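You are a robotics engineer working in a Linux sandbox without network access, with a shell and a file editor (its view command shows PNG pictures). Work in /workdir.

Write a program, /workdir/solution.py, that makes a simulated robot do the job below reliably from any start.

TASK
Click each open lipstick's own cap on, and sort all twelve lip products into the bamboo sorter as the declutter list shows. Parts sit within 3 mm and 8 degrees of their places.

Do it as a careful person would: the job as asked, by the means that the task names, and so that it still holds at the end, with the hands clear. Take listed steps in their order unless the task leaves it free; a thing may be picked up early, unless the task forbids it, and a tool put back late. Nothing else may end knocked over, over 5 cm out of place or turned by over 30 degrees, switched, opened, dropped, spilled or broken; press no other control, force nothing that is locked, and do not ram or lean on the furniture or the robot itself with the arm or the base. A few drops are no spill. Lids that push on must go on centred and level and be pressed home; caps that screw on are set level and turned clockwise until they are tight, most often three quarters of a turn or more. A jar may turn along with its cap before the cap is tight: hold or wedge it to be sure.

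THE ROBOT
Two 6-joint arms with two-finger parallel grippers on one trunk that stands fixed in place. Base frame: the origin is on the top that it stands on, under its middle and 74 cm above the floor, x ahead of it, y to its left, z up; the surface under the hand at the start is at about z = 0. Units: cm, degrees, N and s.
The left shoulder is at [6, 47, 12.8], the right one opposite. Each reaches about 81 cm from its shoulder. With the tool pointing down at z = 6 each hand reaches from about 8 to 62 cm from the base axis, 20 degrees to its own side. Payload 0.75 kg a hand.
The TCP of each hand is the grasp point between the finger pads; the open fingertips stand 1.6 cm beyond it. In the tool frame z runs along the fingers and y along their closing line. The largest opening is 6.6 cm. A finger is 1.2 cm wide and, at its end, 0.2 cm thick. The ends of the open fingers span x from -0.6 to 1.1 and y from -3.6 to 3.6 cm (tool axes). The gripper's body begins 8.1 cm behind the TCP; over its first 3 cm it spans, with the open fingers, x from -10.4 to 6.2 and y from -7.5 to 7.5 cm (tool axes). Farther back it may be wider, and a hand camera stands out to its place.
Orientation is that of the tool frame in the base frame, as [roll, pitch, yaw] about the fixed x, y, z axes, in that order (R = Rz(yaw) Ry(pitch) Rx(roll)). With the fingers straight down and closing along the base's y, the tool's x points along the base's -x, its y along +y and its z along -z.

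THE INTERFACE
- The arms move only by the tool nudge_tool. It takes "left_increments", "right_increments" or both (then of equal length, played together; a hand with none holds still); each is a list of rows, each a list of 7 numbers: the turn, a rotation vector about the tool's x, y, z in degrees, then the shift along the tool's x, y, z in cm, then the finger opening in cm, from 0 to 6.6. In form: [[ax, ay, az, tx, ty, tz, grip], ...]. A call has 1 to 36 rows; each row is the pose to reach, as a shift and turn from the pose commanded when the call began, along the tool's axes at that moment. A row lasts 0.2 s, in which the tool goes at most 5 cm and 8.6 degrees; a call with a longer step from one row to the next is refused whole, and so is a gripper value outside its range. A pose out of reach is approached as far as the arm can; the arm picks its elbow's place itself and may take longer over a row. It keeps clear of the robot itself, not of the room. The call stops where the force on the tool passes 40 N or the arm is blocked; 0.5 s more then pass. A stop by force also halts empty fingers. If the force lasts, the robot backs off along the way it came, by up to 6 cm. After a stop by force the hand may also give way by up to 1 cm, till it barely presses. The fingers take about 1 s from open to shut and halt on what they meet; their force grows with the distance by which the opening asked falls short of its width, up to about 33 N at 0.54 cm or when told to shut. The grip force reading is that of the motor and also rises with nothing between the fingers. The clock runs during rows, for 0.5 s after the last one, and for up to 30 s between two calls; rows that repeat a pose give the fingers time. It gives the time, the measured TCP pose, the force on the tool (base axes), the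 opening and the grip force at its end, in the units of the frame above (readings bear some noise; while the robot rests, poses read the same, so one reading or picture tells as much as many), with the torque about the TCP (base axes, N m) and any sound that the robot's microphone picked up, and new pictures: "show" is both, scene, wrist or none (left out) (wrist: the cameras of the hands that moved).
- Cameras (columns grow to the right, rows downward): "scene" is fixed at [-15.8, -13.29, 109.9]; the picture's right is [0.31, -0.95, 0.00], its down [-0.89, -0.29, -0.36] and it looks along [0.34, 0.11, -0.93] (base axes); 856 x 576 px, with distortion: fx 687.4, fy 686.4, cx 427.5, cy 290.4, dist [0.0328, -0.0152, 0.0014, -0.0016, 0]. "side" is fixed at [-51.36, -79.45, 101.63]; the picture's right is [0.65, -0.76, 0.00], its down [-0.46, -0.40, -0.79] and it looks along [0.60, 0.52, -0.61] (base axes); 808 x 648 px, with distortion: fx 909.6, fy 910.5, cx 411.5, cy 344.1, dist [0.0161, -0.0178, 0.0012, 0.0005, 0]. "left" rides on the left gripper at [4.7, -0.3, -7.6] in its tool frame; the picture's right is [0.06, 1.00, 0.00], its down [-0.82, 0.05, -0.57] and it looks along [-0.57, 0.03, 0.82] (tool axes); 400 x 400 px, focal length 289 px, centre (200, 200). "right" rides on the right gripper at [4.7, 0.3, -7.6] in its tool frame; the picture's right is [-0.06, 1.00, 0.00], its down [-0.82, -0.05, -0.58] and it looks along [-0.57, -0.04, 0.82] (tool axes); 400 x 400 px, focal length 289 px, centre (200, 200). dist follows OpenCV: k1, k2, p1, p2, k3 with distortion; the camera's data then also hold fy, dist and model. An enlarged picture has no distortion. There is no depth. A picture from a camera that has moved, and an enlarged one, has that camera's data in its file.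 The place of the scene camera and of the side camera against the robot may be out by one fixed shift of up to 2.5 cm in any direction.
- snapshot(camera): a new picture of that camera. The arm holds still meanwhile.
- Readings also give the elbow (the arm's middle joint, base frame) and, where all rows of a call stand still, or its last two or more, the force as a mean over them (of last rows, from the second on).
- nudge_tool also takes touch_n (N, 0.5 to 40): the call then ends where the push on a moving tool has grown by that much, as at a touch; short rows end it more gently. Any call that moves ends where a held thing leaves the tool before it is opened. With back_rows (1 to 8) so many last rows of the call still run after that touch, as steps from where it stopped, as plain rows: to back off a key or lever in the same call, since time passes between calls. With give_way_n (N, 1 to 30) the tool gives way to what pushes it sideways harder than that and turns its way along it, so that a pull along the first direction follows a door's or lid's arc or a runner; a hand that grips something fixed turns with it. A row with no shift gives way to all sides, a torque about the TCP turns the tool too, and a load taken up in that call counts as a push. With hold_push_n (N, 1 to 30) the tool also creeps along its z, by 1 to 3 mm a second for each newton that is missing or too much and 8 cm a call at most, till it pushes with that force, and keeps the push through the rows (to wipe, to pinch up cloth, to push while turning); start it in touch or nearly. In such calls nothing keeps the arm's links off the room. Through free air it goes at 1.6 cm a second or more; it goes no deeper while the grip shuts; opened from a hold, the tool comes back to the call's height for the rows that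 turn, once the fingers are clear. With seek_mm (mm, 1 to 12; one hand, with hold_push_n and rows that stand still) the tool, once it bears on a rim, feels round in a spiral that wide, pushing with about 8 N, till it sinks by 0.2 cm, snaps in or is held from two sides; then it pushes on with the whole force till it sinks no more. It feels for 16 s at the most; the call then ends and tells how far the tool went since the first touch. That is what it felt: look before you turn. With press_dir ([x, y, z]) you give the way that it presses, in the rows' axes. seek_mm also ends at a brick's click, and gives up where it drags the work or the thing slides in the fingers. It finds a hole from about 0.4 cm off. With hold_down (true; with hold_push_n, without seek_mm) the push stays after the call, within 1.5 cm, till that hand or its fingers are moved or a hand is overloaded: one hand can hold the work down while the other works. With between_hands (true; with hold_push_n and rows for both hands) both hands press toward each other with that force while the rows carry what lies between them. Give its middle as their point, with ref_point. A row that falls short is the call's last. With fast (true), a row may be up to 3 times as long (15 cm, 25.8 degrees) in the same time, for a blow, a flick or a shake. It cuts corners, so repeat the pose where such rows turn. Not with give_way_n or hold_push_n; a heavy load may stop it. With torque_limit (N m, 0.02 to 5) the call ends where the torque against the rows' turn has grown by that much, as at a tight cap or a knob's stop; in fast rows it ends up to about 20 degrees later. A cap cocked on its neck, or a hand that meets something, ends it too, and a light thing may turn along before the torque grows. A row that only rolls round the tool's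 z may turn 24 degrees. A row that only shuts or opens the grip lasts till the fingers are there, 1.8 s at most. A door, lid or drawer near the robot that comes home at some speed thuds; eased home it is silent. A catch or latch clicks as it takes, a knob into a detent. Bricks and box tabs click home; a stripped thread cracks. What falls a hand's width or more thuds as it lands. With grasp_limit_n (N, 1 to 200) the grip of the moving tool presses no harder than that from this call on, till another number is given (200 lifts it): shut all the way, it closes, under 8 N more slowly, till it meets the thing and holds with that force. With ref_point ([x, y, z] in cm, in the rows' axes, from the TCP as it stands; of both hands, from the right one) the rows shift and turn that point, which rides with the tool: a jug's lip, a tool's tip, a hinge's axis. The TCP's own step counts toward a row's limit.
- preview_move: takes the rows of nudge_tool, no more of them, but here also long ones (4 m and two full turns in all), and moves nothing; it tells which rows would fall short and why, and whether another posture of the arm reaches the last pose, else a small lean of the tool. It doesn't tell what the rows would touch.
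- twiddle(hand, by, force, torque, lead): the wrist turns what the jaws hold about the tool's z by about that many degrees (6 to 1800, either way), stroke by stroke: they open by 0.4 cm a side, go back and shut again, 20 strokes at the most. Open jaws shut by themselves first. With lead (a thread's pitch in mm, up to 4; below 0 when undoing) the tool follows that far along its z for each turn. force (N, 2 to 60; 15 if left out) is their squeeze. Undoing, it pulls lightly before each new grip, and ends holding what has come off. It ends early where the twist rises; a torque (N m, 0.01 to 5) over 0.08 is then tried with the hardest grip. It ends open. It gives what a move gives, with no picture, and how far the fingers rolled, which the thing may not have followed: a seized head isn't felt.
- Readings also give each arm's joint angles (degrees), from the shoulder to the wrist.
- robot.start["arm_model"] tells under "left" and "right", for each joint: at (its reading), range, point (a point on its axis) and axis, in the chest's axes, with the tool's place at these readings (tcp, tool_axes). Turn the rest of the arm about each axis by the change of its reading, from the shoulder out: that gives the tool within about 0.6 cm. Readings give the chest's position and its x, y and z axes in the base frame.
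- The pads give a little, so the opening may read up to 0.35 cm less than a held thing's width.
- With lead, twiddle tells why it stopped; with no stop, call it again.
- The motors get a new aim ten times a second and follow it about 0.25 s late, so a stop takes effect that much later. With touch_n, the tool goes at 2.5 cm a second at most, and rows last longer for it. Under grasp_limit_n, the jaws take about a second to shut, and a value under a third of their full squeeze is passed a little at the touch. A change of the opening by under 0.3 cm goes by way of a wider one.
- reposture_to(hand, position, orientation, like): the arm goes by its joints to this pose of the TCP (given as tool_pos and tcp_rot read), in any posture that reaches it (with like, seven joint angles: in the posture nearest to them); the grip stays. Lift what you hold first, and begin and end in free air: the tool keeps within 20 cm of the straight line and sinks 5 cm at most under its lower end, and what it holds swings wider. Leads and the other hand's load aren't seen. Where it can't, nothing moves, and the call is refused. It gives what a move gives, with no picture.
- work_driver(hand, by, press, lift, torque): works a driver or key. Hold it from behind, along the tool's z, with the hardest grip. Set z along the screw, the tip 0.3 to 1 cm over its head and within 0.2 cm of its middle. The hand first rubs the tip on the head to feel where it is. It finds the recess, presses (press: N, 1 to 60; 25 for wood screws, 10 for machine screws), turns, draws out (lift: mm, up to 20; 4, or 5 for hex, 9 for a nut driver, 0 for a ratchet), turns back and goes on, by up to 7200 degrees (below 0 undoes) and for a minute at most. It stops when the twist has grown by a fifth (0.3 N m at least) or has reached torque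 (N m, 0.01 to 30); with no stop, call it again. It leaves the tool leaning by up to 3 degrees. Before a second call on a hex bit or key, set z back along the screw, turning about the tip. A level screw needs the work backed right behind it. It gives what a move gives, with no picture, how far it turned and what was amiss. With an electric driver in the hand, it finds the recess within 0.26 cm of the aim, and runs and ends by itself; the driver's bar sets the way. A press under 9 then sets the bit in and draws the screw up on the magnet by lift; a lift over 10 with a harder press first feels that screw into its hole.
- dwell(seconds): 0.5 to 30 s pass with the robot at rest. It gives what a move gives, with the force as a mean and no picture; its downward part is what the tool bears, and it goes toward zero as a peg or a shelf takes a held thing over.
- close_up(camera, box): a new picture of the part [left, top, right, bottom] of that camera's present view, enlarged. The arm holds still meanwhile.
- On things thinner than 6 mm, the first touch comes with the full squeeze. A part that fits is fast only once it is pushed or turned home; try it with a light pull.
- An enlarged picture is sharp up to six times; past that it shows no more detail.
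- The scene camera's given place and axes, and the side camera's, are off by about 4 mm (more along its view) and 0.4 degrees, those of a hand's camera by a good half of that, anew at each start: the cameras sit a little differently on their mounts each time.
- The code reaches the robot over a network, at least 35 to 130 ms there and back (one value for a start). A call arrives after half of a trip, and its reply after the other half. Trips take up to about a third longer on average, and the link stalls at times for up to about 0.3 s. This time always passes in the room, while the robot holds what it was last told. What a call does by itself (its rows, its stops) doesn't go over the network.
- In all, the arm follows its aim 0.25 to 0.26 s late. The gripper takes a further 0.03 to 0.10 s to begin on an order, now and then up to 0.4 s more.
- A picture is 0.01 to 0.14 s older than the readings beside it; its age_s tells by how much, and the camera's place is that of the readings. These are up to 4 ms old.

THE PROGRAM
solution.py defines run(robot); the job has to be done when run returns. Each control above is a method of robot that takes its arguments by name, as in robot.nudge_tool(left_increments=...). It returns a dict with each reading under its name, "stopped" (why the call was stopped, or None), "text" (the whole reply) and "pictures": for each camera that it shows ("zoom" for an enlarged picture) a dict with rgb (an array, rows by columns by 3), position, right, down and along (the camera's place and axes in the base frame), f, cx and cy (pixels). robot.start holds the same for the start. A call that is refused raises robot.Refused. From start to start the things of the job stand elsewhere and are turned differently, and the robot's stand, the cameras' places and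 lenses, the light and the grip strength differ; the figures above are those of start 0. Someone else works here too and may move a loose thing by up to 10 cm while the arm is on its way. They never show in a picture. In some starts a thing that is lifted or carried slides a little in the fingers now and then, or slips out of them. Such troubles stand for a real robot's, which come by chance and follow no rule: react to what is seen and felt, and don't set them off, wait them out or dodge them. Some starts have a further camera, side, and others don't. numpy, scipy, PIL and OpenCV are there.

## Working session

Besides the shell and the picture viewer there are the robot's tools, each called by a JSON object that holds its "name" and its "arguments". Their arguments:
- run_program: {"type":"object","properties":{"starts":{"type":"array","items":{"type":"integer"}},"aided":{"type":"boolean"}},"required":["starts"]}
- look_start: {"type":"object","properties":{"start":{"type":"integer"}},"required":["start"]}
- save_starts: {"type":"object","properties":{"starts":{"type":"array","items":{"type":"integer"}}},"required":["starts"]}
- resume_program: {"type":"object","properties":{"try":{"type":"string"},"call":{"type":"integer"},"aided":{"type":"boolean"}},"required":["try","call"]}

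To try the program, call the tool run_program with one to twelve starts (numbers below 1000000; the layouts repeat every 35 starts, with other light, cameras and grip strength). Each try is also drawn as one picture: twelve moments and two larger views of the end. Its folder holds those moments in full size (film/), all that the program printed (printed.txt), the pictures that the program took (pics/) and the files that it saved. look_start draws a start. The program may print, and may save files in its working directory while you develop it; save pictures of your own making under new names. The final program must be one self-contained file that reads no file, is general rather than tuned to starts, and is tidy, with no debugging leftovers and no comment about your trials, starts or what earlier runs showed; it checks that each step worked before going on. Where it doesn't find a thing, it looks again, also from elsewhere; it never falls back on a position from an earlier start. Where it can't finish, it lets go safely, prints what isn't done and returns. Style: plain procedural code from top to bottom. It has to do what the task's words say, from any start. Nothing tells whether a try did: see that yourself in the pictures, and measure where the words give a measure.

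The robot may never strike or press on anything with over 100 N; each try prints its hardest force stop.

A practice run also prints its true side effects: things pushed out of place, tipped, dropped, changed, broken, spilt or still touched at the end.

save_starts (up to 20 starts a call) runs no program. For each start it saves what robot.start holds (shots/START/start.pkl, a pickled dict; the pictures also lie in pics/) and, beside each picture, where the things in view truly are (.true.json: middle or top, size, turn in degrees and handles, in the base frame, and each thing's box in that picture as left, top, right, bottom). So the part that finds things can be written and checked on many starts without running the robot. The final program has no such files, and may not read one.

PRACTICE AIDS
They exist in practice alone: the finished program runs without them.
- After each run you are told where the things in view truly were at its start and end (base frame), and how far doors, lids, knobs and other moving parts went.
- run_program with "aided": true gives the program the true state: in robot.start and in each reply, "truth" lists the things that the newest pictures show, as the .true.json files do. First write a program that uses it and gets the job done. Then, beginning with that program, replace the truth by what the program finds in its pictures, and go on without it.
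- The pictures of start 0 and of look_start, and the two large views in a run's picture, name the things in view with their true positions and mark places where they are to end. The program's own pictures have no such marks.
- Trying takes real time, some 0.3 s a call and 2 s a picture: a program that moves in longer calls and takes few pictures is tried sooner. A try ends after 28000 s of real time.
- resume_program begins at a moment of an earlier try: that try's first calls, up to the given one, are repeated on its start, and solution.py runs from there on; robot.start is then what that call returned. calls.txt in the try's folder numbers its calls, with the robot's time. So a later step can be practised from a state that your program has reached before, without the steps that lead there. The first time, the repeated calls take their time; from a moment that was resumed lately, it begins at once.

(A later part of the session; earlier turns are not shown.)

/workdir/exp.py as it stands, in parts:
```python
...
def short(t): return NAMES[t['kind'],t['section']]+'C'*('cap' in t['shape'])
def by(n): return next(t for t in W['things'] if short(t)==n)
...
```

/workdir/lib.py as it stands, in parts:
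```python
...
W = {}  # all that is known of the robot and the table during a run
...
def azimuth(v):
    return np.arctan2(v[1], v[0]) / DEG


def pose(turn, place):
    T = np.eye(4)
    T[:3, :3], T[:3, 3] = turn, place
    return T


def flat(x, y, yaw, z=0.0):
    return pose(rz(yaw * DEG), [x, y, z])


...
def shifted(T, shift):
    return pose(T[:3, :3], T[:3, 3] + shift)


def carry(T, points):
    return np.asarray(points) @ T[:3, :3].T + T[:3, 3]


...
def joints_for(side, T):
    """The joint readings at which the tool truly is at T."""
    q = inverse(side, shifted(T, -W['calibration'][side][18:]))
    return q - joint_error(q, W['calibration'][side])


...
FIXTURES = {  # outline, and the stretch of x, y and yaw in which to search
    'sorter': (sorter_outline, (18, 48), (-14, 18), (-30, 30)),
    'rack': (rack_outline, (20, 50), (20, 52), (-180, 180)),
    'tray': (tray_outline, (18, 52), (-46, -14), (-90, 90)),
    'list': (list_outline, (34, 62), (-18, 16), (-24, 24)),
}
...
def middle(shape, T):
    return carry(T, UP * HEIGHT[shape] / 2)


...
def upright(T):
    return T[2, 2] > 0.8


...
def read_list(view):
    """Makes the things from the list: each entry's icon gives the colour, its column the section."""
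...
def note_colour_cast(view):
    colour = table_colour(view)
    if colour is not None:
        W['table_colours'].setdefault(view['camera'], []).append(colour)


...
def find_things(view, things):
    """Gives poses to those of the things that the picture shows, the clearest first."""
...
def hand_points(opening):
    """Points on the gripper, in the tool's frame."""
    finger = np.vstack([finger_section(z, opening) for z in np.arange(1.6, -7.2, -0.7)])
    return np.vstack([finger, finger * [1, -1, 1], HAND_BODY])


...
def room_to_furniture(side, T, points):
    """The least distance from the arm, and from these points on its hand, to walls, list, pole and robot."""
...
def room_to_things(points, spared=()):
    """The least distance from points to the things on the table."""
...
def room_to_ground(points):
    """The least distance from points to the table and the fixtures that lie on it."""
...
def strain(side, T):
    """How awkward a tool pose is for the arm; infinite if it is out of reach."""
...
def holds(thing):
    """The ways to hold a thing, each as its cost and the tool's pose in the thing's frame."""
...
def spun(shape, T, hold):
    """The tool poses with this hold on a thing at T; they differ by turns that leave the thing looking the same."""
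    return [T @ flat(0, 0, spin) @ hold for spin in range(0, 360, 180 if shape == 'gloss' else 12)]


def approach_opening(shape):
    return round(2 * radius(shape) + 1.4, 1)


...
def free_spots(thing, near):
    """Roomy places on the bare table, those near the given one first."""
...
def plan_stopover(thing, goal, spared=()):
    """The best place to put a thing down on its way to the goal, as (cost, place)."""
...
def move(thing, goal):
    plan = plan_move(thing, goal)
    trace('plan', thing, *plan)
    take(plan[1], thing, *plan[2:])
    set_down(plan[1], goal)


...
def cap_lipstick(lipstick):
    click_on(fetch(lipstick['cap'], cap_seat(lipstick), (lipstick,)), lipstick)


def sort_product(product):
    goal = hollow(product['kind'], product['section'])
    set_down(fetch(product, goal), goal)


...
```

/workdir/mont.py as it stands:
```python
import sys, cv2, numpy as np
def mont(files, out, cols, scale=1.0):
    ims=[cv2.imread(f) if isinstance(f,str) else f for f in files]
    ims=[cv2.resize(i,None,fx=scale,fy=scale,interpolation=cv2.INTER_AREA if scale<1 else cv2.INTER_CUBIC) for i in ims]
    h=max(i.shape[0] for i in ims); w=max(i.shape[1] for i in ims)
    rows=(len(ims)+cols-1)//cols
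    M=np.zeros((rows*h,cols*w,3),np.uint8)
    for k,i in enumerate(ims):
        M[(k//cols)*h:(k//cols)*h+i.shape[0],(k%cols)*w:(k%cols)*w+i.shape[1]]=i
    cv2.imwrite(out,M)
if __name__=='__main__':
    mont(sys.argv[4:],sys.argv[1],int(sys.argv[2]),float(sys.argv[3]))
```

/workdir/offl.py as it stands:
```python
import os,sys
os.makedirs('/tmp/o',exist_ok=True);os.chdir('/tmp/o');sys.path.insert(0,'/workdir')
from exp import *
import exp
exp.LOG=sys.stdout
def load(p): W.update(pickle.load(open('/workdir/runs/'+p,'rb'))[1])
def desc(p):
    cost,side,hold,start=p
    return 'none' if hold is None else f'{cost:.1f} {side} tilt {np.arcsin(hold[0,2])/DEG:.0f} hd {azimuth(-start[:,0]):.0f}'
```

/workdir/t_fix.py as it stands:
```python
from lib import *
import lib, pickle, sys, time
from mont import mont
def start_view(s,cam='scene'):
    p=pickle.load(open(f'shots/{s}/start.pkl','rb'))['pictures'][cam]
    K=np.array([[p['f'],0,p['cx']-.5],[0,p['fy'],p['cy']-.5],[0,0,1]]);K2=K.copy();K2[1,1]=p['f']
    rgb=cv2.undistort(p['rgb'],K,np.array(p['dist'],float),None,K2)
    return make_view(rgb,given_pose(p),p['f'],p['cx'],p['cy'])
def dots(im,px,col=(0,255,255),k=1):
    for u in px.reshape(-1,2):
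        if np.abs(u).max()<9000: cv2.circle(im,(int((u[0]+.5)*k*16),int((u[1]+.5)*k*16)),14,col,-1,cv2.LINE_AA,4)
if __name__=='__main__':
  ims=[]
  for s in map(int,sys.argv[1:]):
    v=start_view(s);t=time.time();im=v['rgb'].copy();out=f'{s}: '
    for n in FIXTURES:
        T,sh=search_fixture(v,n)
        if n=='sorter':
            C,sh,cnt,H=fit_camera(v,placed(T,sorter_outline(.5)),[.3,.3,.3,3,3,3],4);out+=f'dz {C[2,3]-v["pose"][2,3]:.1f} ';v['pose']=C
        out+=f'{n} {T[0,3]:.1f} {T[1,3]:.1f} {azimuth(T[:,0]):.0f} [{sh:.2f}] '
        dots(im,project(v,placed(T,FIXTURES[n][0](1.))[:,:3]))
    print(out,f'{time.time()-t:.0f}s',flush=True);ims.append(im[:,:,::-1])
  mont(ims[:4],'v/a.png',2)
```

View /workdir/v/a.png

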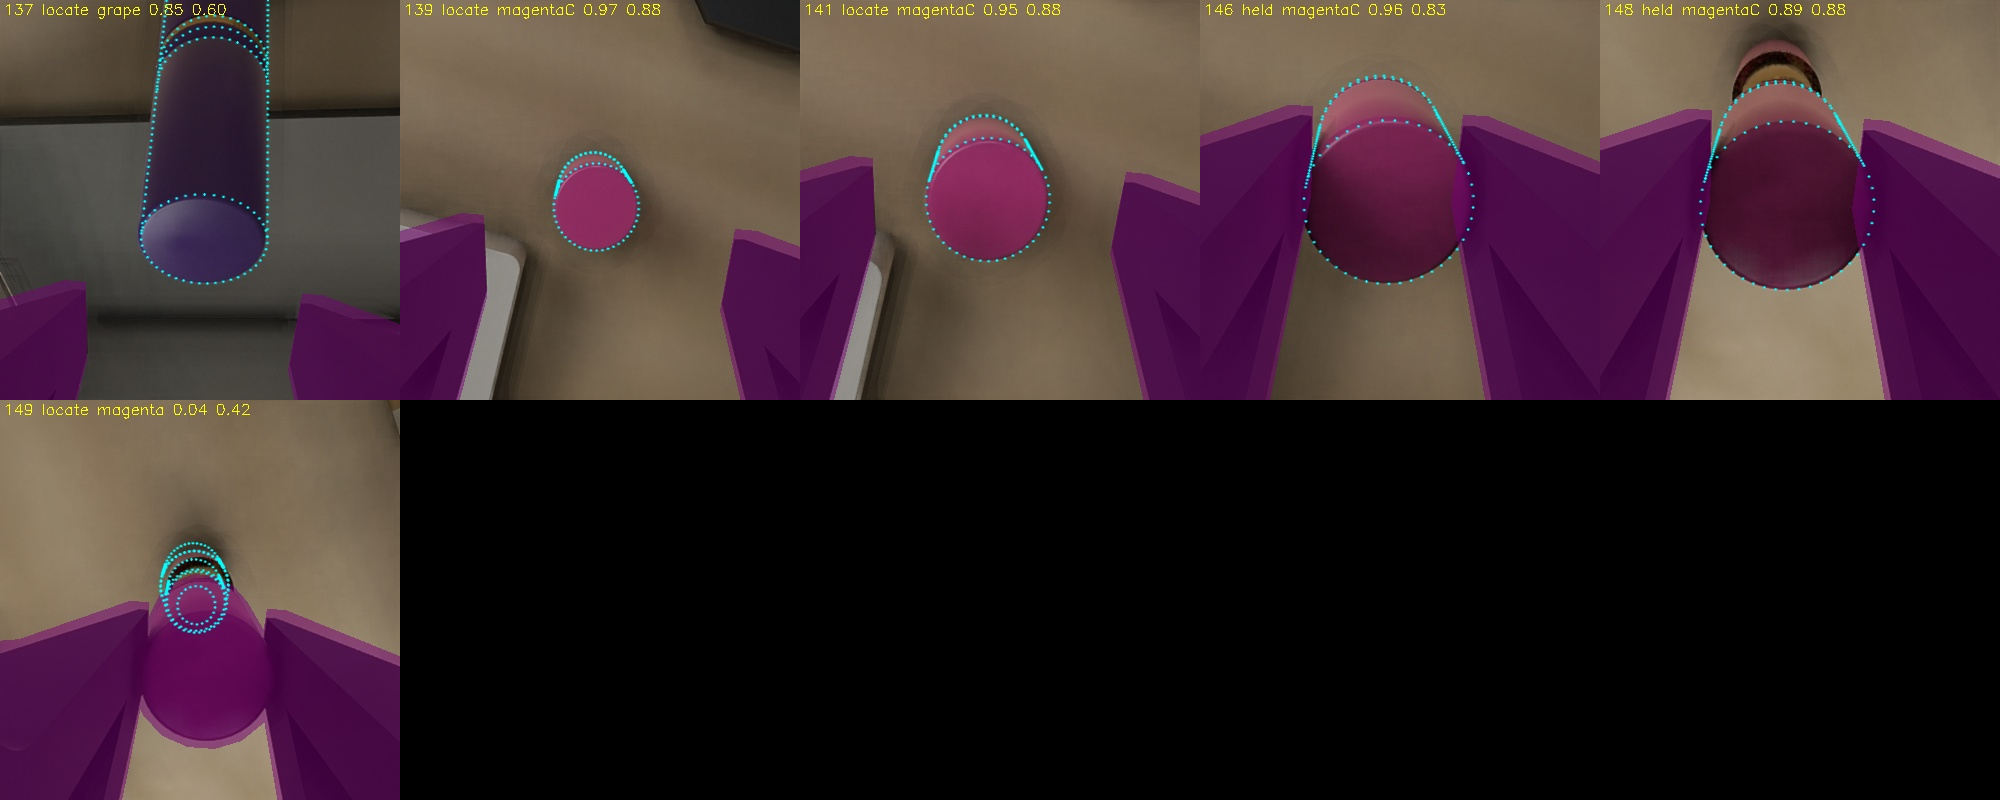

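```bash
cd /workdir; python3 - <<'E'
import pickle
a=pickle.load(open('allt.pkl','rb'))
print(type(a)); k=list(a)[0] if isinstance(a,dict) else 0
x=a[k]; print(type(x))
for t in (x.items() if isinstance(x,dict) else x): print(t)
E
```

```text
<class 'dict'>
<class 'dict'>
('slim wine lipstick', {'name': 'slim wine lipstick', 'centre': [35.6, 28.4, 4.8], 'size': [1.4, 1.4, 8.3], 'yaw': -90.0, 'tilt': 0, 'foot_top_z': [0.7, 9.0], 'box': [59, 59, 90, 81]})
('slim sand lipstick', {'name': 'slim sand lipstick', 'centre': [35.6, 37.6, 4.8], 'size': [1.4, 1.4, 8.3], 'yaw': -90.0, 'tilt': 0, 'foot_top_z': [0.7, 9.0], 'box': [151, 64, 167, 87]})
('slim tangerine lipstick', {'name': 'slim tangerine lipstick', 'centre': [30.4, 33.0, 4.8], 'size': [1.4, 1.4, 8.3], 'yaw': -90.0, 'tilt': 0, 'foot_top_z': [0.7, 9.0], 'box': [99, 10, 125, 26]})
('toffee lipstick', {'name': 'toffee lipstick', 'centre': [17.7, 10.8, 3.4], 'size': [2.0, 2.0, 6.8], 'yaw': 48.0, 'tilt': 0, 'foot_top_z': [0.0, 6.8]})
('magenta lipstick', {'name': 'magenta lipstick', 'centre': [13.7, 2.3, 3.4], 'size': [2.0, 2.0, 6.8], 'yaw': -98.0, 'tilt': 0, 'foot_top_z': [0.0, 6.8]})
('grape lipstick', {'name': 'grape lipstick', 'centre': [52.8, 23.8, 3.4], 'size': [2.0, 2.0, 6.8], 'yaw': -66.0, 'tilt': 0, 'foot_top_z': [0.0, 6.8]})
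('lemon balm pot', {'name': 'lemon balm pot', 'centre': [47.5, -47.5, 1.2], 'size': [3.6, 3.6, 2.4], 'yaw': -102.0, 'tilt': 0, 'foot_top_z': [0.0, 2.4]})
('blueberry balm pot', {'name': 'blueberry balm pot', 'centre': [36.7, -41.9, 1.6], 'size': [3.6, 3.6, 2.4], 'yaw': -96.0, 'tilt': 0, 'foot_top_z': [0.4, 2.8]})
('lime balm pot', {'name': 'lime balm pot', 'centre': [18.4, -27.7, 1.2], 'size': [3.6, 3.6, 2.4], 'yaw': 84.0, 'tilt': 0, 'foot_top_z': [0.0, 2.4]})
('square aqua gloss', {'name': 'square aqua gloss', 'centre': [32.2, -28.2, 1.3], 'size': [9.2, 1.7, 1.7], 'yaw': 148.0, 'tilt': 0, 'foot_top_z': [0.4, 2.1]})
('square ruby gloss', {'name': 'square ruby gloss', 'centre': [43.3, -34.8, 0.9], 'size': [9.2, 1.7, 1.7], 'yaw': -92.0, 'tilt': 0, 'foot_top_z': [0.0, 1.7]})
('square amber gloss', {'name': 'square amber gloss', 'centre': [16.5, -18.1, 0.9], 'size': [9.2, 1.7, 1.7], 'yaw': -110.0, 'tilt': 0, 'foot_top_z': [0.0, 1.7]})
('slim wine lipstick cap', {'name': 'slim wine lipstick cap', 'centre': [31.2, 41.8, 2.1], 'size': [1.4, 1.4, 4.2], 'yaw': -115.0, 'tilt': 0, 'foot_top_z': [0.0, 4.2], 'box': [192, 24, 205, 40]})
('slim sand lipstick cap', {'name': 'slim sand lipstick cap', 'centre': [20.9, 25.2, 2.1], 'size': [1.4, 1.4, 4.2], 'yaw': -24.0, 'tilt': 0, 'foot_top_z': [0.0, 4.2]})
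('slim tangerine lipstick cap', {'name': 'slim tangerine lipstick cap', 'centre': [41.6, 9.5, 2.1], 'size': [1.4, 1.4, 4.2], 'yaw': -146.0, 'tilt': 0, 'foot_top_z': [0.0, 4.2]})
('toffee lipstick cap', {'name': 'toffee lipstick cap', 'centre': [14.8, 19.7, 1.9], 'size': [2.0, 2.0, 3.8], 'yaw': -140.0, 'tilt': 0, 'foot_top_z': [0.0, 3.8]})
```

```bash
cd /workdir; cat t_find.py | head -60; cat t_find2.py; python3 - <<'E'
import pickle
a=pickle.load(open('fix.pkl','rb'))
print(type(a), list(a)[:3]); x=a[0]; print(type(x)); print({k:getattr(v,'shape',v) for k,v in x.items()} if isinstance(x,dict) else x)
E
```

```text
from t_fix import *
np.set_printoptions(linewidth=200,suppress=True,precision=2)
A=pickle.load(open('allt.pkl','rb'));F=pickle.load(open('fix.pkl','rb'))
NAMES={('slim',0):'slim wine lipstick',('slim',1):'slim sand lipstick',('slim',2):'slim tangerine lipstick',('wide',0):'toffee lipstick',('wide',1):'magenta lipstick',('wide',2):'grape lipstick',('pot',0):'lemon balm pot',('pot',1):'blueberry balm pot',('pot',2):'lime balm pot',('gloss',0):'square aqua gloss',('gloss',1):'square ruby gloss',('gloss',2):'square amber gloss'}
def tname(t): return NAMES[t['kind'],t['section']]+(' cap' if 'cap' in t['shape'] else '')
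def short(t): return tname(t).replace('slim ','').replace(' lipstick','').replace('square ','').replace(' balm pot','').replace(' gloss','').replace(' cap','C')
def load_start(s):
    v=start_view(s);v['pose']=F[s]['pose'];W.update({k:F[s][k] for k in FIXTURES});W['things']=[];read_list(v);W['table_colour']=table_colour(v);return v
if __name__=='__main__':
  for s in map(int,sys.argv[1:]):
    v=load_start(s);t0=time.time();out=[]
    for t in W['things']:
        f=sightings_of(v,t,False);tr=A[s].get(tname(t))
        out.append(short(t)+':'+','.join(f'{sc:.2f}'+('' if tr is None else '*' if norm(middle(t['shape'],T)-tr['centre'])<.8 else '') for sc,T in f[:2])+('?' if tr is None else ''))
    print(s,f'{time.time()-t0:.0f}s',' '.join(out),flush=True)
from t_find import *
M=pickle.load(open('mos.pkl','rb'))
def load_mosaic(s):
    v=pickle.load(open(f'runs/{M[s]["run"]}/mosaic.pkl','rb'));v['log']=np.log(v['rgb'].astype(np.float32)+6);v['pose']=M[s]['pose'];v['scale']=v['f']*-v['pose'][2,2]/v['pose'][2,3];W.update({k:M[s][k] for k in FIXTURES});W['things']=[];read_list(v);W['table_colour']=table_colour(v);return v
if __name__=='__main__':
  for s in map(int,sys.argv[1:]):
    v=load_mosaic(s);t0=time.time();out=[];find_things(v,W['things'])
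    for t in W['things']:
        tr=A[s].get(tname(t))
        if t['pose'] is None: out.append(short(t)+':NONE');continue
        out.append(short(t)[:3]+'C'*('cap' in t['shape'])+f':{t["score"]*100:.0f}'+('' if tr is None or norm(middle(t['shape'],t['pose'])-tr['centre'])<.5 else f'WRONG{middle(t["shape"],t["pose"])}')+('' if upright(t['pose']) else 'L'))
    print(s,f'{time.time()-t0:.0f}s',' '.join(out),flush=True)
<class 'dict'> [0, 1, 2]
<class 'dict'>
{'pose': (4, 4), 'sorter': (4, 4), 'rack': (4, 4), 'rack_sh': (), 'tray': (4, 4), 'tray_sh': (), 'list': (4, 4), 'list_sh': ()}
```

```bash
cd /workdir; cat t_fix.py | head -20; python3 - <<'E'
import pickle
a=pickle.load(open('allt.pkl','rb'))
for s in (11,24,33,34):
    for t in a[s].values():
        if t['tilt']>20: print(s,t)
E
```

```text
from lib import *
import lib, pickle, sys, time
from mont import mont
def start_view(s,cam='scene'):
    p=pickle.load(open(f'shots/{s}/start.pkl','rb'))['pictures'][cam]
    K=np.array([[p['f'],0,p['cx']-.5],[0,p['fy'],p['cy']-.5],[0,0,1]]);K2=K.copy();K2[1,1]=p['f']
    rgb=cv2.undistort(p['rgb'],K,np.array(p['dist'],float),None,K2)
    return make_view(rgb,given_pose(p),p['f'],p['cx'],p['cy'])
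def dots(im,px,col=(0,255,255),k=1):
    for u in px.reshape(-1,2):
        if np.abs(u).max()<9000: cv2.circle(im,(int((u[0]+.5)*k*16),int((u[1]+.5)*k*16)),14,col,-1,cv2.LINE_AA,4)
if __name__=='__main__':
  ims=[]
  for s in map(int,sys.argv[1:]):
    v=start_view(s);t=time.time();im=v['rgb'].copy();out=f'{s}: '
    for n in FIXTURES:
        T,sh=search_fixture(v,n)
        if n=='sorter':
            C,sh,cnt,H=fit_camera(v,placed(T,sorter_outline(.5)),[.3,.3,.3,3,3,3],4);out+=f'dz {C[2,3]-v["pose"][2,3]:.1f} ';v['pose']=C
        out+=f'{n} {T[0,3]:.1f} {T[1,3]:.1f} {azimuth(T[:,0]):.0f} [{sh:.2f}] '
11 {'name': 'magenta lipstick', 'centre': [17.4, 31.5, 1.0], 'size': [2.0, 2.0, 6.8], 'yaw': -91.0, 'tilt': 90, 'foot_top_z': [-0.3, 2.3]}
11 {'name': 'grape lipstick', 'centre': [25.6, 33.4, 1.0], 'size': [2.0, 2.0, 6.8], 'yaw': -100.0, 'tilt': 90, 'foot_top_z': [-0.2, 2.1], 'box': [233, 0, 260, 48]}
24 {'name': 'magenta lipstick', 'centre': [26.9, 44.9, 1.0], 'size': [2.0, 2.0, 6.8], 'yaw': -161.0, 'tilt': 90, 'foot_top_z': [-0.4, 2.3]}
33 {'name': 'grape lipstick', 'centre': [22.3, 23.4, 1.0], 'size': [2.0, 2.0, 6.8], 'yaw': -87.0, 'tilt': 90, 'foot_top_z': [-0.2, 2.1]}
34 {'name': 'slim tangerine lipstick cap', 'centre': [45.1, 33.3, 0.7], 'size': [1.4, 1.4, 4.2], 'yaw': -103.0, 'tilt': 90, 'foot_top_z': [-0.2, 1.6], 'box': [286, 135, 314, 168]}
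```

```bash
cd /workdir; cat > mklay.py <<'E'
from t_fix import *
np.set_printoptions(linewidth=200,suppress=True,precision=2)
A=pickle.load(open('allt.pkl','rb'));F=pickle.load(open('fix.pkl','rb'))
NAMES={('slim',0):'slim wine lipstick',('slim',1):'slim sand lipstick',('slim',2):'slim tangerine lipstick',('wide',0):'toffee lipstick',('wide',1):'magenta lipstick',('wide',2):'grape lipstick',('pot',0):'lemon balm pot',('pot',1):'blueberry balm pot',('pot',2):'lime balm pot',('gloss',0):'square aqua gloss',('gloss',1):'square ruby gloss',('gloss',2):'square amber gloss'}
def tname(t): return NAMES[t['kind'],t['section']]+(' cap' if 'cap' in t['shape'] else '')
out={}
for s in range(int(sys.argv[1]),35,2):
    W.clear();v=start_view(s);v['pose']=F[s]['pose'];v['camera']='scene';W.update({k:F[s][k] for k in FIXTURES});W['things']=[];W['table_colours']={};read_list(v);note_colour_cast(v)
    for t in W['things']:
        tr=A[s].get(tname(t))
        if tr and tr['tilt']<20: t['pose']=flat(*tr['centre'][:2],tr['yaw'],tr['foot_top_z'][0]);t['score']=1
    miss=[t for t in W['things'] if t['pose'] is None]
    find_things(v,miss)
    print(s,[(tname(t),None if t['pose'] is None else (round(t['score'],2),middle(t['shape'],t['pose']).round(1).tolist(),upright(t['pose']))) for t in miss],flush=True)
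    out[s]=pickle.loads(pickle.dumps(dict(W)))
pickle.dump(out,open(f'lay{sys.argv[1]}.pkl','wb'))
E
export OMP_NUM_THREADS=1 OPENBLAS_NUM_THREADS=1; (python3 mklay.py 0 > /tmp/a0 2>&1 & python3 mklay.py 1 > /tmp/a1 2>&1; wait); cat /tmp/a0 /tmp/a1 | sed 's/ lipstick//g; s/np.True_/U/g; s/np.False_/L/g; s/np.float[0-9]*//g' | sort -n
```

```text
0 [('magenta cap', ((0.9), [20.9, 41.0, 1.9], U)), ('grape cap', ((0.83), [17.1, 27.3, 1.9], U))]
1 [('magenta cap', ((0.87), [22.9, 27.5, 1.9], U)), ('grape cap', ((0.84), [26.8, 51.1, 1.9], U))]
2 [('magenta cap', ((0.86), [42.4, 50.9, 1.9], U)), ('grape cap', ((0.55), [44.7, 31.2, 1.9], U))]
3 [('magenta cap', ((0.87), [32.3, 48.0, 1.9], U)), ('grape cap', ((0.85), [19.4, 31.0, 1.9], U))]
4 [('magenta cap', ((0.84), [45.9, 47.1, 1.9], U)), ('grape cap', ((0.85), [22.5, 15.8, 1.9], U))]
5 [('magenta cap', ((0.86), [50.8, 30.2, 1.9], U)), ('grape cap', ((0.79), [25.8, 33.3, 1.9], U))]
6 [('magenta cap', ((0.99), [50.9, 36.5, 1.9], U)), ('grape cap', ((0.82), [23.4, 43.7, 1.9], U))]
7 [('magenta cap', ((0.58), [32.1, 41.4, 1.9], U)), ('grape cap', ((0.35), [38.7, 42.8, 1.0], L))]
8 [('magenta cap', ((0.86), [33.7, 47.0, 1.9], U)), ('grape cap', ((0.84), [25.0, 33.0, 1.9], U))]
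9 [('magenta cap', ((0.9), [48.8, 41.9, 1.9], U)), ('grape cap', ((0.82), [25.7, 36.6, 1.9], U))]
10 [('magenta cap', ((0.78), [39.7, 34.9, 1.9], U)), ('grape cap', ((0.83), [17.3, 25.0, 1.9], U))]
11 [('magenta', ((0.35), [17.4, 31.9, 1.0], L)), ('magenta cap', ((0.75), [25.4, 26.6, 1.9], U)), ('grape', ((0.32), [25.7, 33.5, 1.0], L)), ('grape cap', ((0.74), [46.2, 47.2, 1.9], U))]
12 [('magenta cap', ((0.66), [39.4, 22.4, 1.9], U)), ('grape cap', ((0.92), [17.1, 9.2, 1.9], U))]
13 [('magenta cap', ((0.77), [39.3, 39.7, 1.9], U)), ('grape cap', ((0.4), [27.4, 42.0, 1.9], U))]
14 [('magenta cap', ((0.86), [39.0, 51.8, 1.9], U)), ('grape cap', ((0.88), [20.2, 29.4, 1.9], U))]
15 [('magenta cap', ((0.85), [40.1, 43.4, 1.9], U)), ('grape cap', ((0.38), [25.9, 43.6, 1.9], U))]
16 [('magenta cap', ((0.87), [26.2, 47.7, 1.9], U)), ('grape cap', ((0.85), [21.1, 37.3, 1.9], U))]
17 [('magenta cap', ((0.87), [24.8, 40.4, 1.9], U)), ('grape cap', ((0.79), [27.0, 45.6, 1.9], U))]
18 [('magenta cap', ((0.82), [49.5, 46.2, 1.9], U)), ('grape cap', ((0.8), [20.2, 19.0, 1.9], U))]
19 [('magenta cap', None), ('grape cap', ((0.85), [19.3, 34.3, 1.9], U))]
20 [('magenta cap', ((0.86), [26.5, 42.7, 1.9], U)), ('grape cap', ((0.82), [19.7, 42.4, 1.9], U))]
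21 [('magenta cap', None), ('grape cap', ((0.82), [16.5, 38.9, 1.9], U))]
22 [('magenta cap', ((0.86), [47.7, 41.7, 1.9], U)), ('grape cap', ((0.8), [23.6, 28.2, 1.9], U))]
23 [('magenta cap', ((0.85), [26.4, 24.1, 1.9], U)), ('grape cap', ((0.78), [26.3, 40.6, 1.9], U))]
24 [('magenta', ((0.63), [26.8, 44.9, 1.0], L)), ('magenta cap', ((0.88), [21.1, 15.4, 1.9], U)), ('grape cap', ((0.82), [22.3, 33.9, 1.9], U))]
25 [('magenta cap', ((0.4), [24.5, 24.7, 1.9], U)), ('grape cap', ((0.81), [24.4, 47.9, 1.9], U))]
26 [('magenta cap', ((0.85), [45.1, 33.5, 1.9], U)), ('grape cap', ((0.55), [24.3, 50.8, 1.9], U))]
27 [('magenta cap', ((0.91), [38.6, 38.9, 1.9], U)), ('grape cap', ((0.8), [11.0, 7.8, 1.9], U))]
28 [('magenta cap', ((0.85), [38.1, 25.2, 1.9], U)), ('grape cap', None)]
29 [('magenta cap', ((0.61), [49.6, 42.6, 1.9], U)), ('grape cap', ((0.68), [23.7, 19.0, 1.9], U))]
30 [('magenta cap', ((0.85), [46.5, 22.6, 1.9], U)), ('grape cap', ((0.74), [27.2, 46.9, 1.9], U))]
31 [('magenta cap', ((0.87), [25.2, 40.3, 1.9], U)), ('grape cap', ((0.77), [48.9, 23.4, 1.9], U))]
32 [('magenta cap', ((0.86), [50.9, 27.7, 1.9], U)), ('grape cap', ((0.8), [24.4, 48.8, 1.9], U))]
33 [('magenta cap', ((0.84), [45.8, 32.2, 1.9], U)), ('grape', None), ('grape cap', ((0.73), [19.7, 10.6, 1.9], U))]
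34 [('magenta cap', ((0.96), [46.0, 26.5, 1.9], U)), ('slim tangerine cap', ((0.67), [44.8, 33.5, 0.7], L)), ('grape cap', ((0.88), [40.6, 41.7, 1.9], U))]
```

```bash
cd /workdir; cat > t_plan.py <<'E'
import os,sys
from offl import *
L={**pickle.load(open('/workdir/lay0.pkl','rb')),**pickle.load(open('/workdir/lay1.pkl','rb'))}
def layout(s):
    W.clear();W.update(pickle.loads(pickle.dumps(L[s])))
    W.update(held=dict.fromkeys(SIDES),calibration={x:np.zeros(21) for x in SIDES},width={x:3 for x in SIDES})
    if s==33: by('grape')['pose']=flat(22.3,23.4,-87)@pose(ry(90*DEG),[-3.4,0,.985])
    for t in W['things']:
        if t['pose'] is None: t['pose']=free_spots(t,np.array([30,42.]))[0]
OUT=[]
def ftake(side,thing,hold,start):
    thing.update(in_hand=inv(hold),pose=None);W['held'][side]=thing
def fset(side,goal):
    t=W['held'][side];W['held'][side]=None;t['pose']=goal
def fclick(side,l):
    c=W['held'][side];W['held'][side]=None;l['shape']=l['kind'];W['things']=[t for t in W['things'] if t is not c]
def ftrace(w,*a):
    if w=='plan':
        t,cost,side,hold,start=a;OUT.append(f"{short(t)[:3]+'C'*('cap' in t['shape'])}:{side[0] if side else '-'}{'' if hold is None else round(np.arcsin(hold[0,2])/DEG)}"+(f'({cost:.0f})' if cost>3 else ''))
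lib.take=ftake;lib.set_down=fset;lib.click_on=fclick;lib.trace=ftrace
if __name__=='__main__':
  for s in map(int,sys.argv[1:]):
    layout(s);OUT.clear();t0=time.time()
    for l in [t for t in W['things'] if 'open' in t['shape']]:
        try:
            if not upright(l['pose']): move(l,plan_stopover(l,None)[1])
            cap_lipstick(l)
        except Exception as e: OUT.append(f'FAIL[{short(l)} {e!r}]')
    OUT.append('|')
    for k in ('gloss','pot','wide','slim'):
        for p in [t for t in W['things'] if t['shape']==k]:
            try: sort_product(p)
            except Exception as e: OUT.append(f'FAIL[{short(p)} {e!r}]')
    print(s,f'{time.time()-t0:.0f}s',' '.join(OUT),flush=True)
E
export OMP_NUM_THREADS=1 OPENBLAS_NUM_THREADS=1; (python3 t_plan.py $(seq 0 2 34) > /tmp/a0 2>&1 & python3 t_plan.py $(seq 1 2 33) > /tmp/a1 2>&1; wait); cat /tmp/a0 /tmp/a1 | sort -n
```

```text
0 13s winC:l0 tofC:l0 sanC:l0 magC:l-12 tanC:l0 graC:l30(4) | aqu:r22(3) rub:r0 amb:r0 lem:r22 blu:r0 lim:r0 tof:l0 mag:r12 gra:l30(4) gra:r0 win:l0 san:l12 tan:l30(4)
1 12s winC:l0 tofC:l0 sanC:l0 magC:l0 tanC:l0 graC:l0 | aqu:r0 aqu:l0 rub:r0 amb:r0 lem:r22 lem:l0 blu:r12 lim:r0 tof:l0 mag:l12 gra:l0 gra:r0 win:l0 san:l12 tan:l30
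2 5s winC:l0 tofC:l0 sanC:l0 magC:l0 tanC:l0 graC:l0 | aqu:r0 aqu:l0 rub:r12 amb:r0 lem:r0 lem:l0 blu:r22 lim:r0 tof:l0 mag:l12 gra:l37(5) win:l0 san:l12 tan:l30
3 7s winC:l0 tofC:l0 sanC:l0 magC:l0 tanC:l22 graC:l0 | aqu:r12 aqu:l0 rub:l0 amb:r0(3) lem:r0 lem:l0 blu:r12 lim:r0 tof:l0 mag:l12 gra:r37(4) win:l0 san:l12 tan:l30
4 7s winC:l-12 tofC:l0 sanC:l0 magC:l0 tanC:l0 graC:l0 | aqu:r0 aqu:l0 rub:r0 amb:r0 lem:r0 lem:l0 blu:r12 lim:r0 tof:l0 mag:l12 gra:l0 gra:r0 win:l0 san:l12 tan:l30
5 11s winC:l0 tofC:l0 sanC:l12 magC:l0 tanC:l0 graC:l-12(3) | aqu:r0 aqu:l0 rub:r0 amb:r0 lem:r0 lem:l0 blu:r22 lim:r0 tof:l0 mag:l12 gra:l37(6) win:l0 san:l12 tan:l30
6 5s winC:l0 tofC:l0 sanC:l0 magC:l12 tanC:l0 graC:l0 | aqu:r22(4) rub:r0 amb:r0 lem:r30(4) blu:r0 lim:r0 tof:l0 mag:l22 gra:l0 gra:r0 win:l0 san:l12 tan:l37(5)
7 18s winC:l-12 tofC:l0 sanC:l0 magC:l22 tanC:l12 FAIL[grape Setback("no hand has room to move the GIVE AWAY wide lipstick's cap")] | aqu:r22 rub:r-24(6) amb:r0 lem:r30(4) blu:r-12(3) lim:r0 tof:l12 mag:l22 win:l0 san:l12 tan:l37(5)
8 13s winC:l0 tofC:l0 sanC:l0 magC:l0 tanC:l0 graC:l-24(3) | aqu:r0 aqu:l0 rub:r30(3) amb:r0(3) lem:r0 lem:l0 blu:r12 lim:r0 tof:l0 mag:l12 gra:l37(6) win:l0 san:l12 tan:l30
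9 12s winC:l0 tofC:l0 sanC:l0 magC:l0 tanC:l0 graC:l0 | aqu:r0 aqu:l0 rub:r0 amb:r0 lem:r-24(4) lem:l0 blu:r12 lim:r0 tof:l0 mag:l12 gra:r12 win:l0 san:l12 tan:l30
10 21s winC:l0 tofC:l0 sanC:l0 magC:l37(6) tanC:l0 graC:l0 | FAIL[aqua Setback('no hand has room to move the KEEP gloss')] rub:r0 amb:r0 lem:r22 blu:r0 lim:r0 tof:l0 mag:l37(5) gra:l0 gra:r0 win:l0 san:l12 tan:l30(4)
11 19s winC:l0 tofC:l-12 sanC:l-12 FAIL[magenta ValueError('matmul: Input operand 0 does not have enough dimensions (has 0, gufunc core with signature (n?,k),(k,m?)->(n?,m?) requires 1)')] tanC:l0 FAIL[grape ValueError('matmul: Input operand 0 does not have enough dimensions (has 0, gufunc core with signature (n?,k),(k,m?)->(n?,m?) requires 1)')] | aqu:l0 rub:r0(3) amb:r0 lem:r-24(3) lem:l0 blu:r12 lim:r0 tof:l0 win:l0 san:l12 tan:l30
12 14s winC:l-12 tofC:l0 sanC:l0 magC:l0 tanC:l0 graC:l0 | aqu:l0 rub:r0 amb:r0 FAIL[lemon Setback('no hand has room to move the KEEP balm pot')] blu:r0 lim:r0 tof:l0 mag:r12 gra:r22 win:l0 san:l12 tan:l30(4)
13 7s winC:l0 tofC:l22 sanC:l-24(3) magC:l0 tanC:l-12 graC:l0 | aqu:l0 rub:r0 amb:r0 lem:r22 blu:r0 lim:r0 tof:l0 mag:l22 gra:l0 gra:r0 win:l0 san:l12 tan:l30(4)
14 8s winC:l0 tofC:l12 sanC:l0 magC:l0 tanC:l0 graC:l0 | aqu:r0 aqu:l0 rub:r12 amb:r0 lem:r0 lem:l0 blu:r12 lim:r0 tof:l12 mag:l12 gra:r12 win:l0 san:l12 tan:l30
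15 12s winC:l0 tofC:l0 sanC:l22 magC:l0 tanC:l0 graC:l-12 | aqu:r22 rub:r0 amb:r0 lem:r22 blu:r-12 lim:r0 tof:l0 mag:l22 gra:l-12 gra:r0 win:l0 san:l12 tan:l30(4)
16 14s winC:l0 tofC:l0 sanC:l0 magC:l0 tanC:l0 graC:l0 | aqu:r0 aqu:l0 rub:r-24(7) amb:r0 lem:r0 lem:l0 blu:r12 lim:r0 tof:l0 mag:l12 gra:l0 gra:r0 win:l0 san:l12 tan:l30
17 11s winC:l0 tofC:l0 sanC:l0 magC:l0 tanC:l0 graC:l0 | aqu:r30(7) rub:r0 amb:r0 lem:r0 lem:l0 blu:r12 lim:r0 tof:l0 mag:l12 gra:r22 win:l0 san:l12 tan:l30
18 8s winC:l0 tofC:l0 sanC:l0 magC:l-12 tanC:l0 graC:l0 | aqu:r12 aqu:l0 rub:l0 amb:r0 lem:r0 lem:l0 blu:r12 lim:r0 tof:l0 mag:l22 gra:l37(5) win:l0 san:l12 tan:l30
19 6s winC:l0 tofC:l12 sanC:l0 magC:l0 tanC:l0 graC:l0 | aqu:r-12 aqu:l0 rub:r0 amb:r0 lem:r0 lem:l0 blu:r12 lim:r0 tof:l12 mag:l12 gra:r30(3) win:l0 san:l12 tan:l30
20 12s winC:l0 tofC:l0 sanC:l0 magC:l0 tanC:l0 graC:l-24(3) | aqu:r22(5) rub:r12(5) amb:r0 lem:r22 blu:r0 lim:r0 tof:l0 mag:l22 gra:l22 gra:r0 win:l0 san:l12 tan:l30(4)
21 21s winC:l0 tofC:l-24(8) sanC:l0 magC:l12 tanC:l-12 graC:l-24(4) | aqu:r30(5) rub:l0 amb:r0 lem:r0 lem:l0 blu:r22 lim:r0 FAIL[toffee Setback('no hand has room to move the KEEP wide lipstick')] mag:l22 gra:r12 win:l0 san:l12 tan:l22
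22 7s winC:l0 tofC:l12 sanC:l0 magC:l0 tanC:l0 graC:l0 | aqu:r0 aqu:l0 rub:r0 amb:r0 lem:r12 lem:l0 blu:r12 lim:r0 tof:l12 mag:l12 gra:l0 gra:r0 win:l0 san:l12 tan:l30
23 6s winC:l0 tofC:l12 sanC:l0 magC:l-12 tanC:l0 graC:l0 | aqu:r22(3) rub:r0 amb:r0 lem:r30(4) blu:r12 lim:r0 tof:l12 mag:l22 gra:l0 gra:r0 win:l0 san:l12 tan:l37(5)
24 16s winC:l0 tofC:l0 sanC:l0 FAIL[magenta ValueError('matmul: Input operand 0 does not have enough dimensions (has 0, gufunc core with signature (n?,k),(k,m?)->(n?,m?) requires 1)')] tanC:l0 graC:l30(4) | aqu:r37(10) rub:r0 amb:r0 lem:r30(4) blu:r12 lim:r0 tof:l12 gra:r22 win:l0 san:l12 tan:l37(5)
25 7s winC:l0 tofC:l0 sanC:l0 magC:l12 tanC:l0 graC:l0 | aqu:r0 aqu:l0 rub:r22(3) amb:r0 lem:r0 lem:l0 blu:r12 lim:r0 tof:l0 mag:l22 gra:l0 gra:r0 win:l0 san:l12 tan:l30
26 10s winC:l0 tofC:l0 sanC:l0 magC:l0 tanC:l0 graC:l0 | aqu:r-12(3) aqu:l0 rub:l0 amb:r0 lem:r0 lem:l0 blu:r12 lim:r0 tof:l0 mag:l0 gra:l22 win:l0 san:l0 tan:l12
27 5s winC:l0 tofC:l0 sanC:l0 magC:l-12 tanC:l-12 graC:l0 | aqu:r22(4) rub:r0 amb:r0 lem:l12 blu:r0 lim:r0 tof:l0 mag:l-12 gra:l30 win:l0 san:l0 tan:l12
28 5s winC:l0 tofC:l0 sanC:l0 magC:l12 tanC:l0 graC:l12 | aqu:r30(5) rub:r0 amb:r0 lem:r0 lem:l0 blu:r12 lim:r0 tof:l0 mag:l12 gra:r37(5) win:l0 san:l12 tan:l30
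29 8s winC:l0 tofC:l0 sanC:l0 magC:l0 tanC:l0 graC:l-12 | aqu:l0 rub:r0 amb:r0 lem:r0 lem:l0 blu:r12 lim:r0 tof:l0 mag:l12 gra:l0 gra:r0 win:l0 san:l12 tan:l30
30 7s winC:l12 tofC:l0 sanC:l0 magC:l0 tanC:l-12 graC:l0 | aqu:r0 aqu:l0 rub:r12 amb:r0 lem:r30(4) blu:r0 lim:r0 tof:l12 mag:r12 gra:l0 gra:r0 win:l0 san:l12 tan:l37(5)
31 7s winC:l0 tofC:l-12 sanC:l0 magC:l-12 tanC:l22 graC:l0 | aqu:r22(3) rub:r0 amb:r0 lem:r30(4) blu:r0 lim:r0 tof:l12 mag:l22 gra:l0 gra:r0 win:l0 san:l12 tan:l37(5)
32 8s winC:l0 tofC:l0 sanC:l12 magC:l12 tanC:l0 graC:l0 | aqu:r22 aqu:l0 rub:r0 amb:r0 lem:l22 blu:r12 lim:r12 tof:l0 mag:l12 gra:l37(5) win:l0 san:l12 tan:l30
33 10s winC:l12 tofC:l-12 sanC:l0 magC:l0 tanC:l0 gra:l68(3) graC:l0 | aqu:r22(4) rub:r0 amb:r0 lem:r30(5) blu:r12 lim:r0 tof:l-12 mag:r12 gra:l0 gra:r0 win:l0 san:l12 tan:l37(5)
34 9s winC:l0 tofC:l0 sanC:l0 magC:l22 FAIL[tangerine Setback("no hand has room to move the GIVE AWAY slim lipstick's cap")] graC:l12 | aqu:r22(3) rub:r0 amb:r0 lem:r30(5) blu:r12 lim:r0 tof:l12 mag:r22 gra:r0 win:l0 san:l12
```

```bash
cd /workdir; cat > /tmp/t1.py <<'E'
import sys; sys.path.insert(0,'/workdir')
from t_plan import *
print([ (j['range']) for j in pickle.load(open('/workdir/shots/0/start.pkl','rb'))['arm_model']['left']['joints']] if 0 else '')
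m=pickle.load(open('/workdir/shots/0/start.pkl','rb'))['arm_model']['left'];print({k:v for k,v in m.items()})
def why(side,T,t):
    p=carry(T,hand_points(approach_opening(t['shape'])))
    return f"st {strain(side,T):.1f}/{strain(side,shifted(T,3*UP)):.1f} q {(joints_for(side,T)/DEG).round()} th {room_to_things(p,(t,)):.1f} gr {room_to_ground(p):.1f} fu {room_to_furniture(side,T,p):.1f}"
for s,n in ((11,'magenta'),(11,'grape'),(24,'magenta'),(34,'tangerineC'),(7,'grapeC')):
    layout(s);t=by(n);print(s,n,t['pose'][:3,3],'top toward',azimuth(t['pose'][:,2]))
    lib.LYING_TILTS={62:0,-45:0,90:0,-90:0}
    for (c,h),tl in zip(holds(t),lib.LYING_TILTS):
        T=min(spun(t['shape'],t['pose'],h),key=lambda T:T[2,2]);print('  ',tl,why('left',T,t))
E
python3 /tmp/t1.py
```

```text
{'at': [11.7, -11.68, 0.0, 83.87, -0.08, 108.62, 11.61], 'range': [[-175.0, 175.0], [-104.0, 70.0], [0.0, 0.0], [2.0, 178.0], [-175.0, 175.0], [-105.0, 126.0], [-175.0, 175.0]], 'point': [[6.0, 47.0, -4.8], [6.0, 47.0, 0.0], [6.0, 47.0, 0.0], [5.76, 47.05, 30.59], [24.41, 43.19, 36.71], [33.73, 41.26, 39.77], [33.59, 41.3, 29.29]], 'axis': [[0.0, 0.0, -1.0], [0.2028, 0.9792, 0.0], [0.0, 0.0, 0.0], [0.2028, 0.9792, 0.0], [-0.9323, 0.1931, -0.3059], [0.2024, 0.9793, 0.0014], [0.0134, -0.0042, 0.9999]], 'slides': [False, False, False, False, False, False, False], 'tcp': [33.47, 41.34, 19.79], 'tool_axes': [[-0.9999, 0.0003, 0.0126], [0.0003, 1.0, 0.0042], [-0.0126, 0.0042, -0.9999]]}
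11 magenta [20.62 30.78  0.98] top toward 160.98978032095408
   62 st inf/inf q [-89. -27. 167.  45.  39.  75.] th 4.0 gr 0.2 fu -2.4
   -45 st inf/inf q [-113.  -15.  170.   65.   51. -148.] th 4.3 gr 0.1 fu -3.9
   90 st 1.1/1.1 q [-56. -19. 153.  -0.  45. 143.] th 3.4 gr 0.4 fu -1.3
   -90 st 0.1/0.1 q [-55. -17. 152.  -0.  45. -36.] th 3.4 gr 0.4 fu 2.8
11 grape [29.06 32.75  0.99] top toward 166.77060781219174
   62 st 1.6/1.6 q [-53. -21. 163.  49.  23.  97.] th -0.2 gr 0.2 fu -2.9
   -45 st inf/inf q [ -69.  -15.  171.   97.   36. -144.] th -0.7 gr 0.1 fu -4.1
   90 st 1.3/1.3 q [-36.  -9. 145.  -0.  45. 157.] th 1.6 gr 0.4 fu 0.7
   -90 st 0.0/0.0 q [-35.  -8. 143.  -0.  45. -22.] th 2.0 gr 0.4 fu 6.9
24 magenta [27.94 41.68  0.98] top toward 110.13841328530728
   62 st 0.5/0.4 q [ 28. -10. 153. -39.  48. -53.] th 9.0 gr 0.2 fu -8.4
   -45 st 1.7/1.5 q [ 41.   1. 152. -50.  59. 150.] th 9.0 gr 0.1 fu -10.3
   90 st 0.6/0.6 q [  -1.  -13.  148.    0.   45. -111.] th 9.0 gr 0.4 fu -3.1
   -90 st 0.2/0.2 q [ -3. -12. 148.   0.  44.  67.] th 4.3 gr 0.4 fu 2.9
34 tangerineC [46.89 33.16  0.69] top toward 171.06184578307358
   62 st inf/1.2 q [-23.   7. 131.  25.  16. 143.] th -0.4 gr -1.0 fu 8.5
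   -45 st inf/inf q [ -26.    9.  141.  139.   18. -153.] th -0.4 gr -1.4 fu 9.2
   90 st inf/inf q [-20.  18. 107.   0.  55. 169.] th -0.3 gr -0.4 fu 9.7
   -90 st 0.0/0.0 q [-19.  20. 106.   0.  54. -10.] th -0.5 gr -0.3 fu 9.9
7 grapeC [39.27 41.01  0.99] top toward 107.11644860205703
   62 st 0.5/0.5 q [ 13.   8. 130. -40.  47. -65.] th 2.5 gr 0.2 fu -6.3
   -45 st 1.6/1.5 q [ 21.  13. 131. -57.  57. 137.] th 2.7 gr 0.1 fu -8.2
   90 st 0.6/0.6 q [  -5.    8.  124.   -0.   49. -112.] th 0.3 gr 0.4 fu -0.9
   -90 st 0.2/0.2 q [ -6.   8. 123.  -0.  49.  67.] th 2.3 gr 0.4 fu 5.3
```

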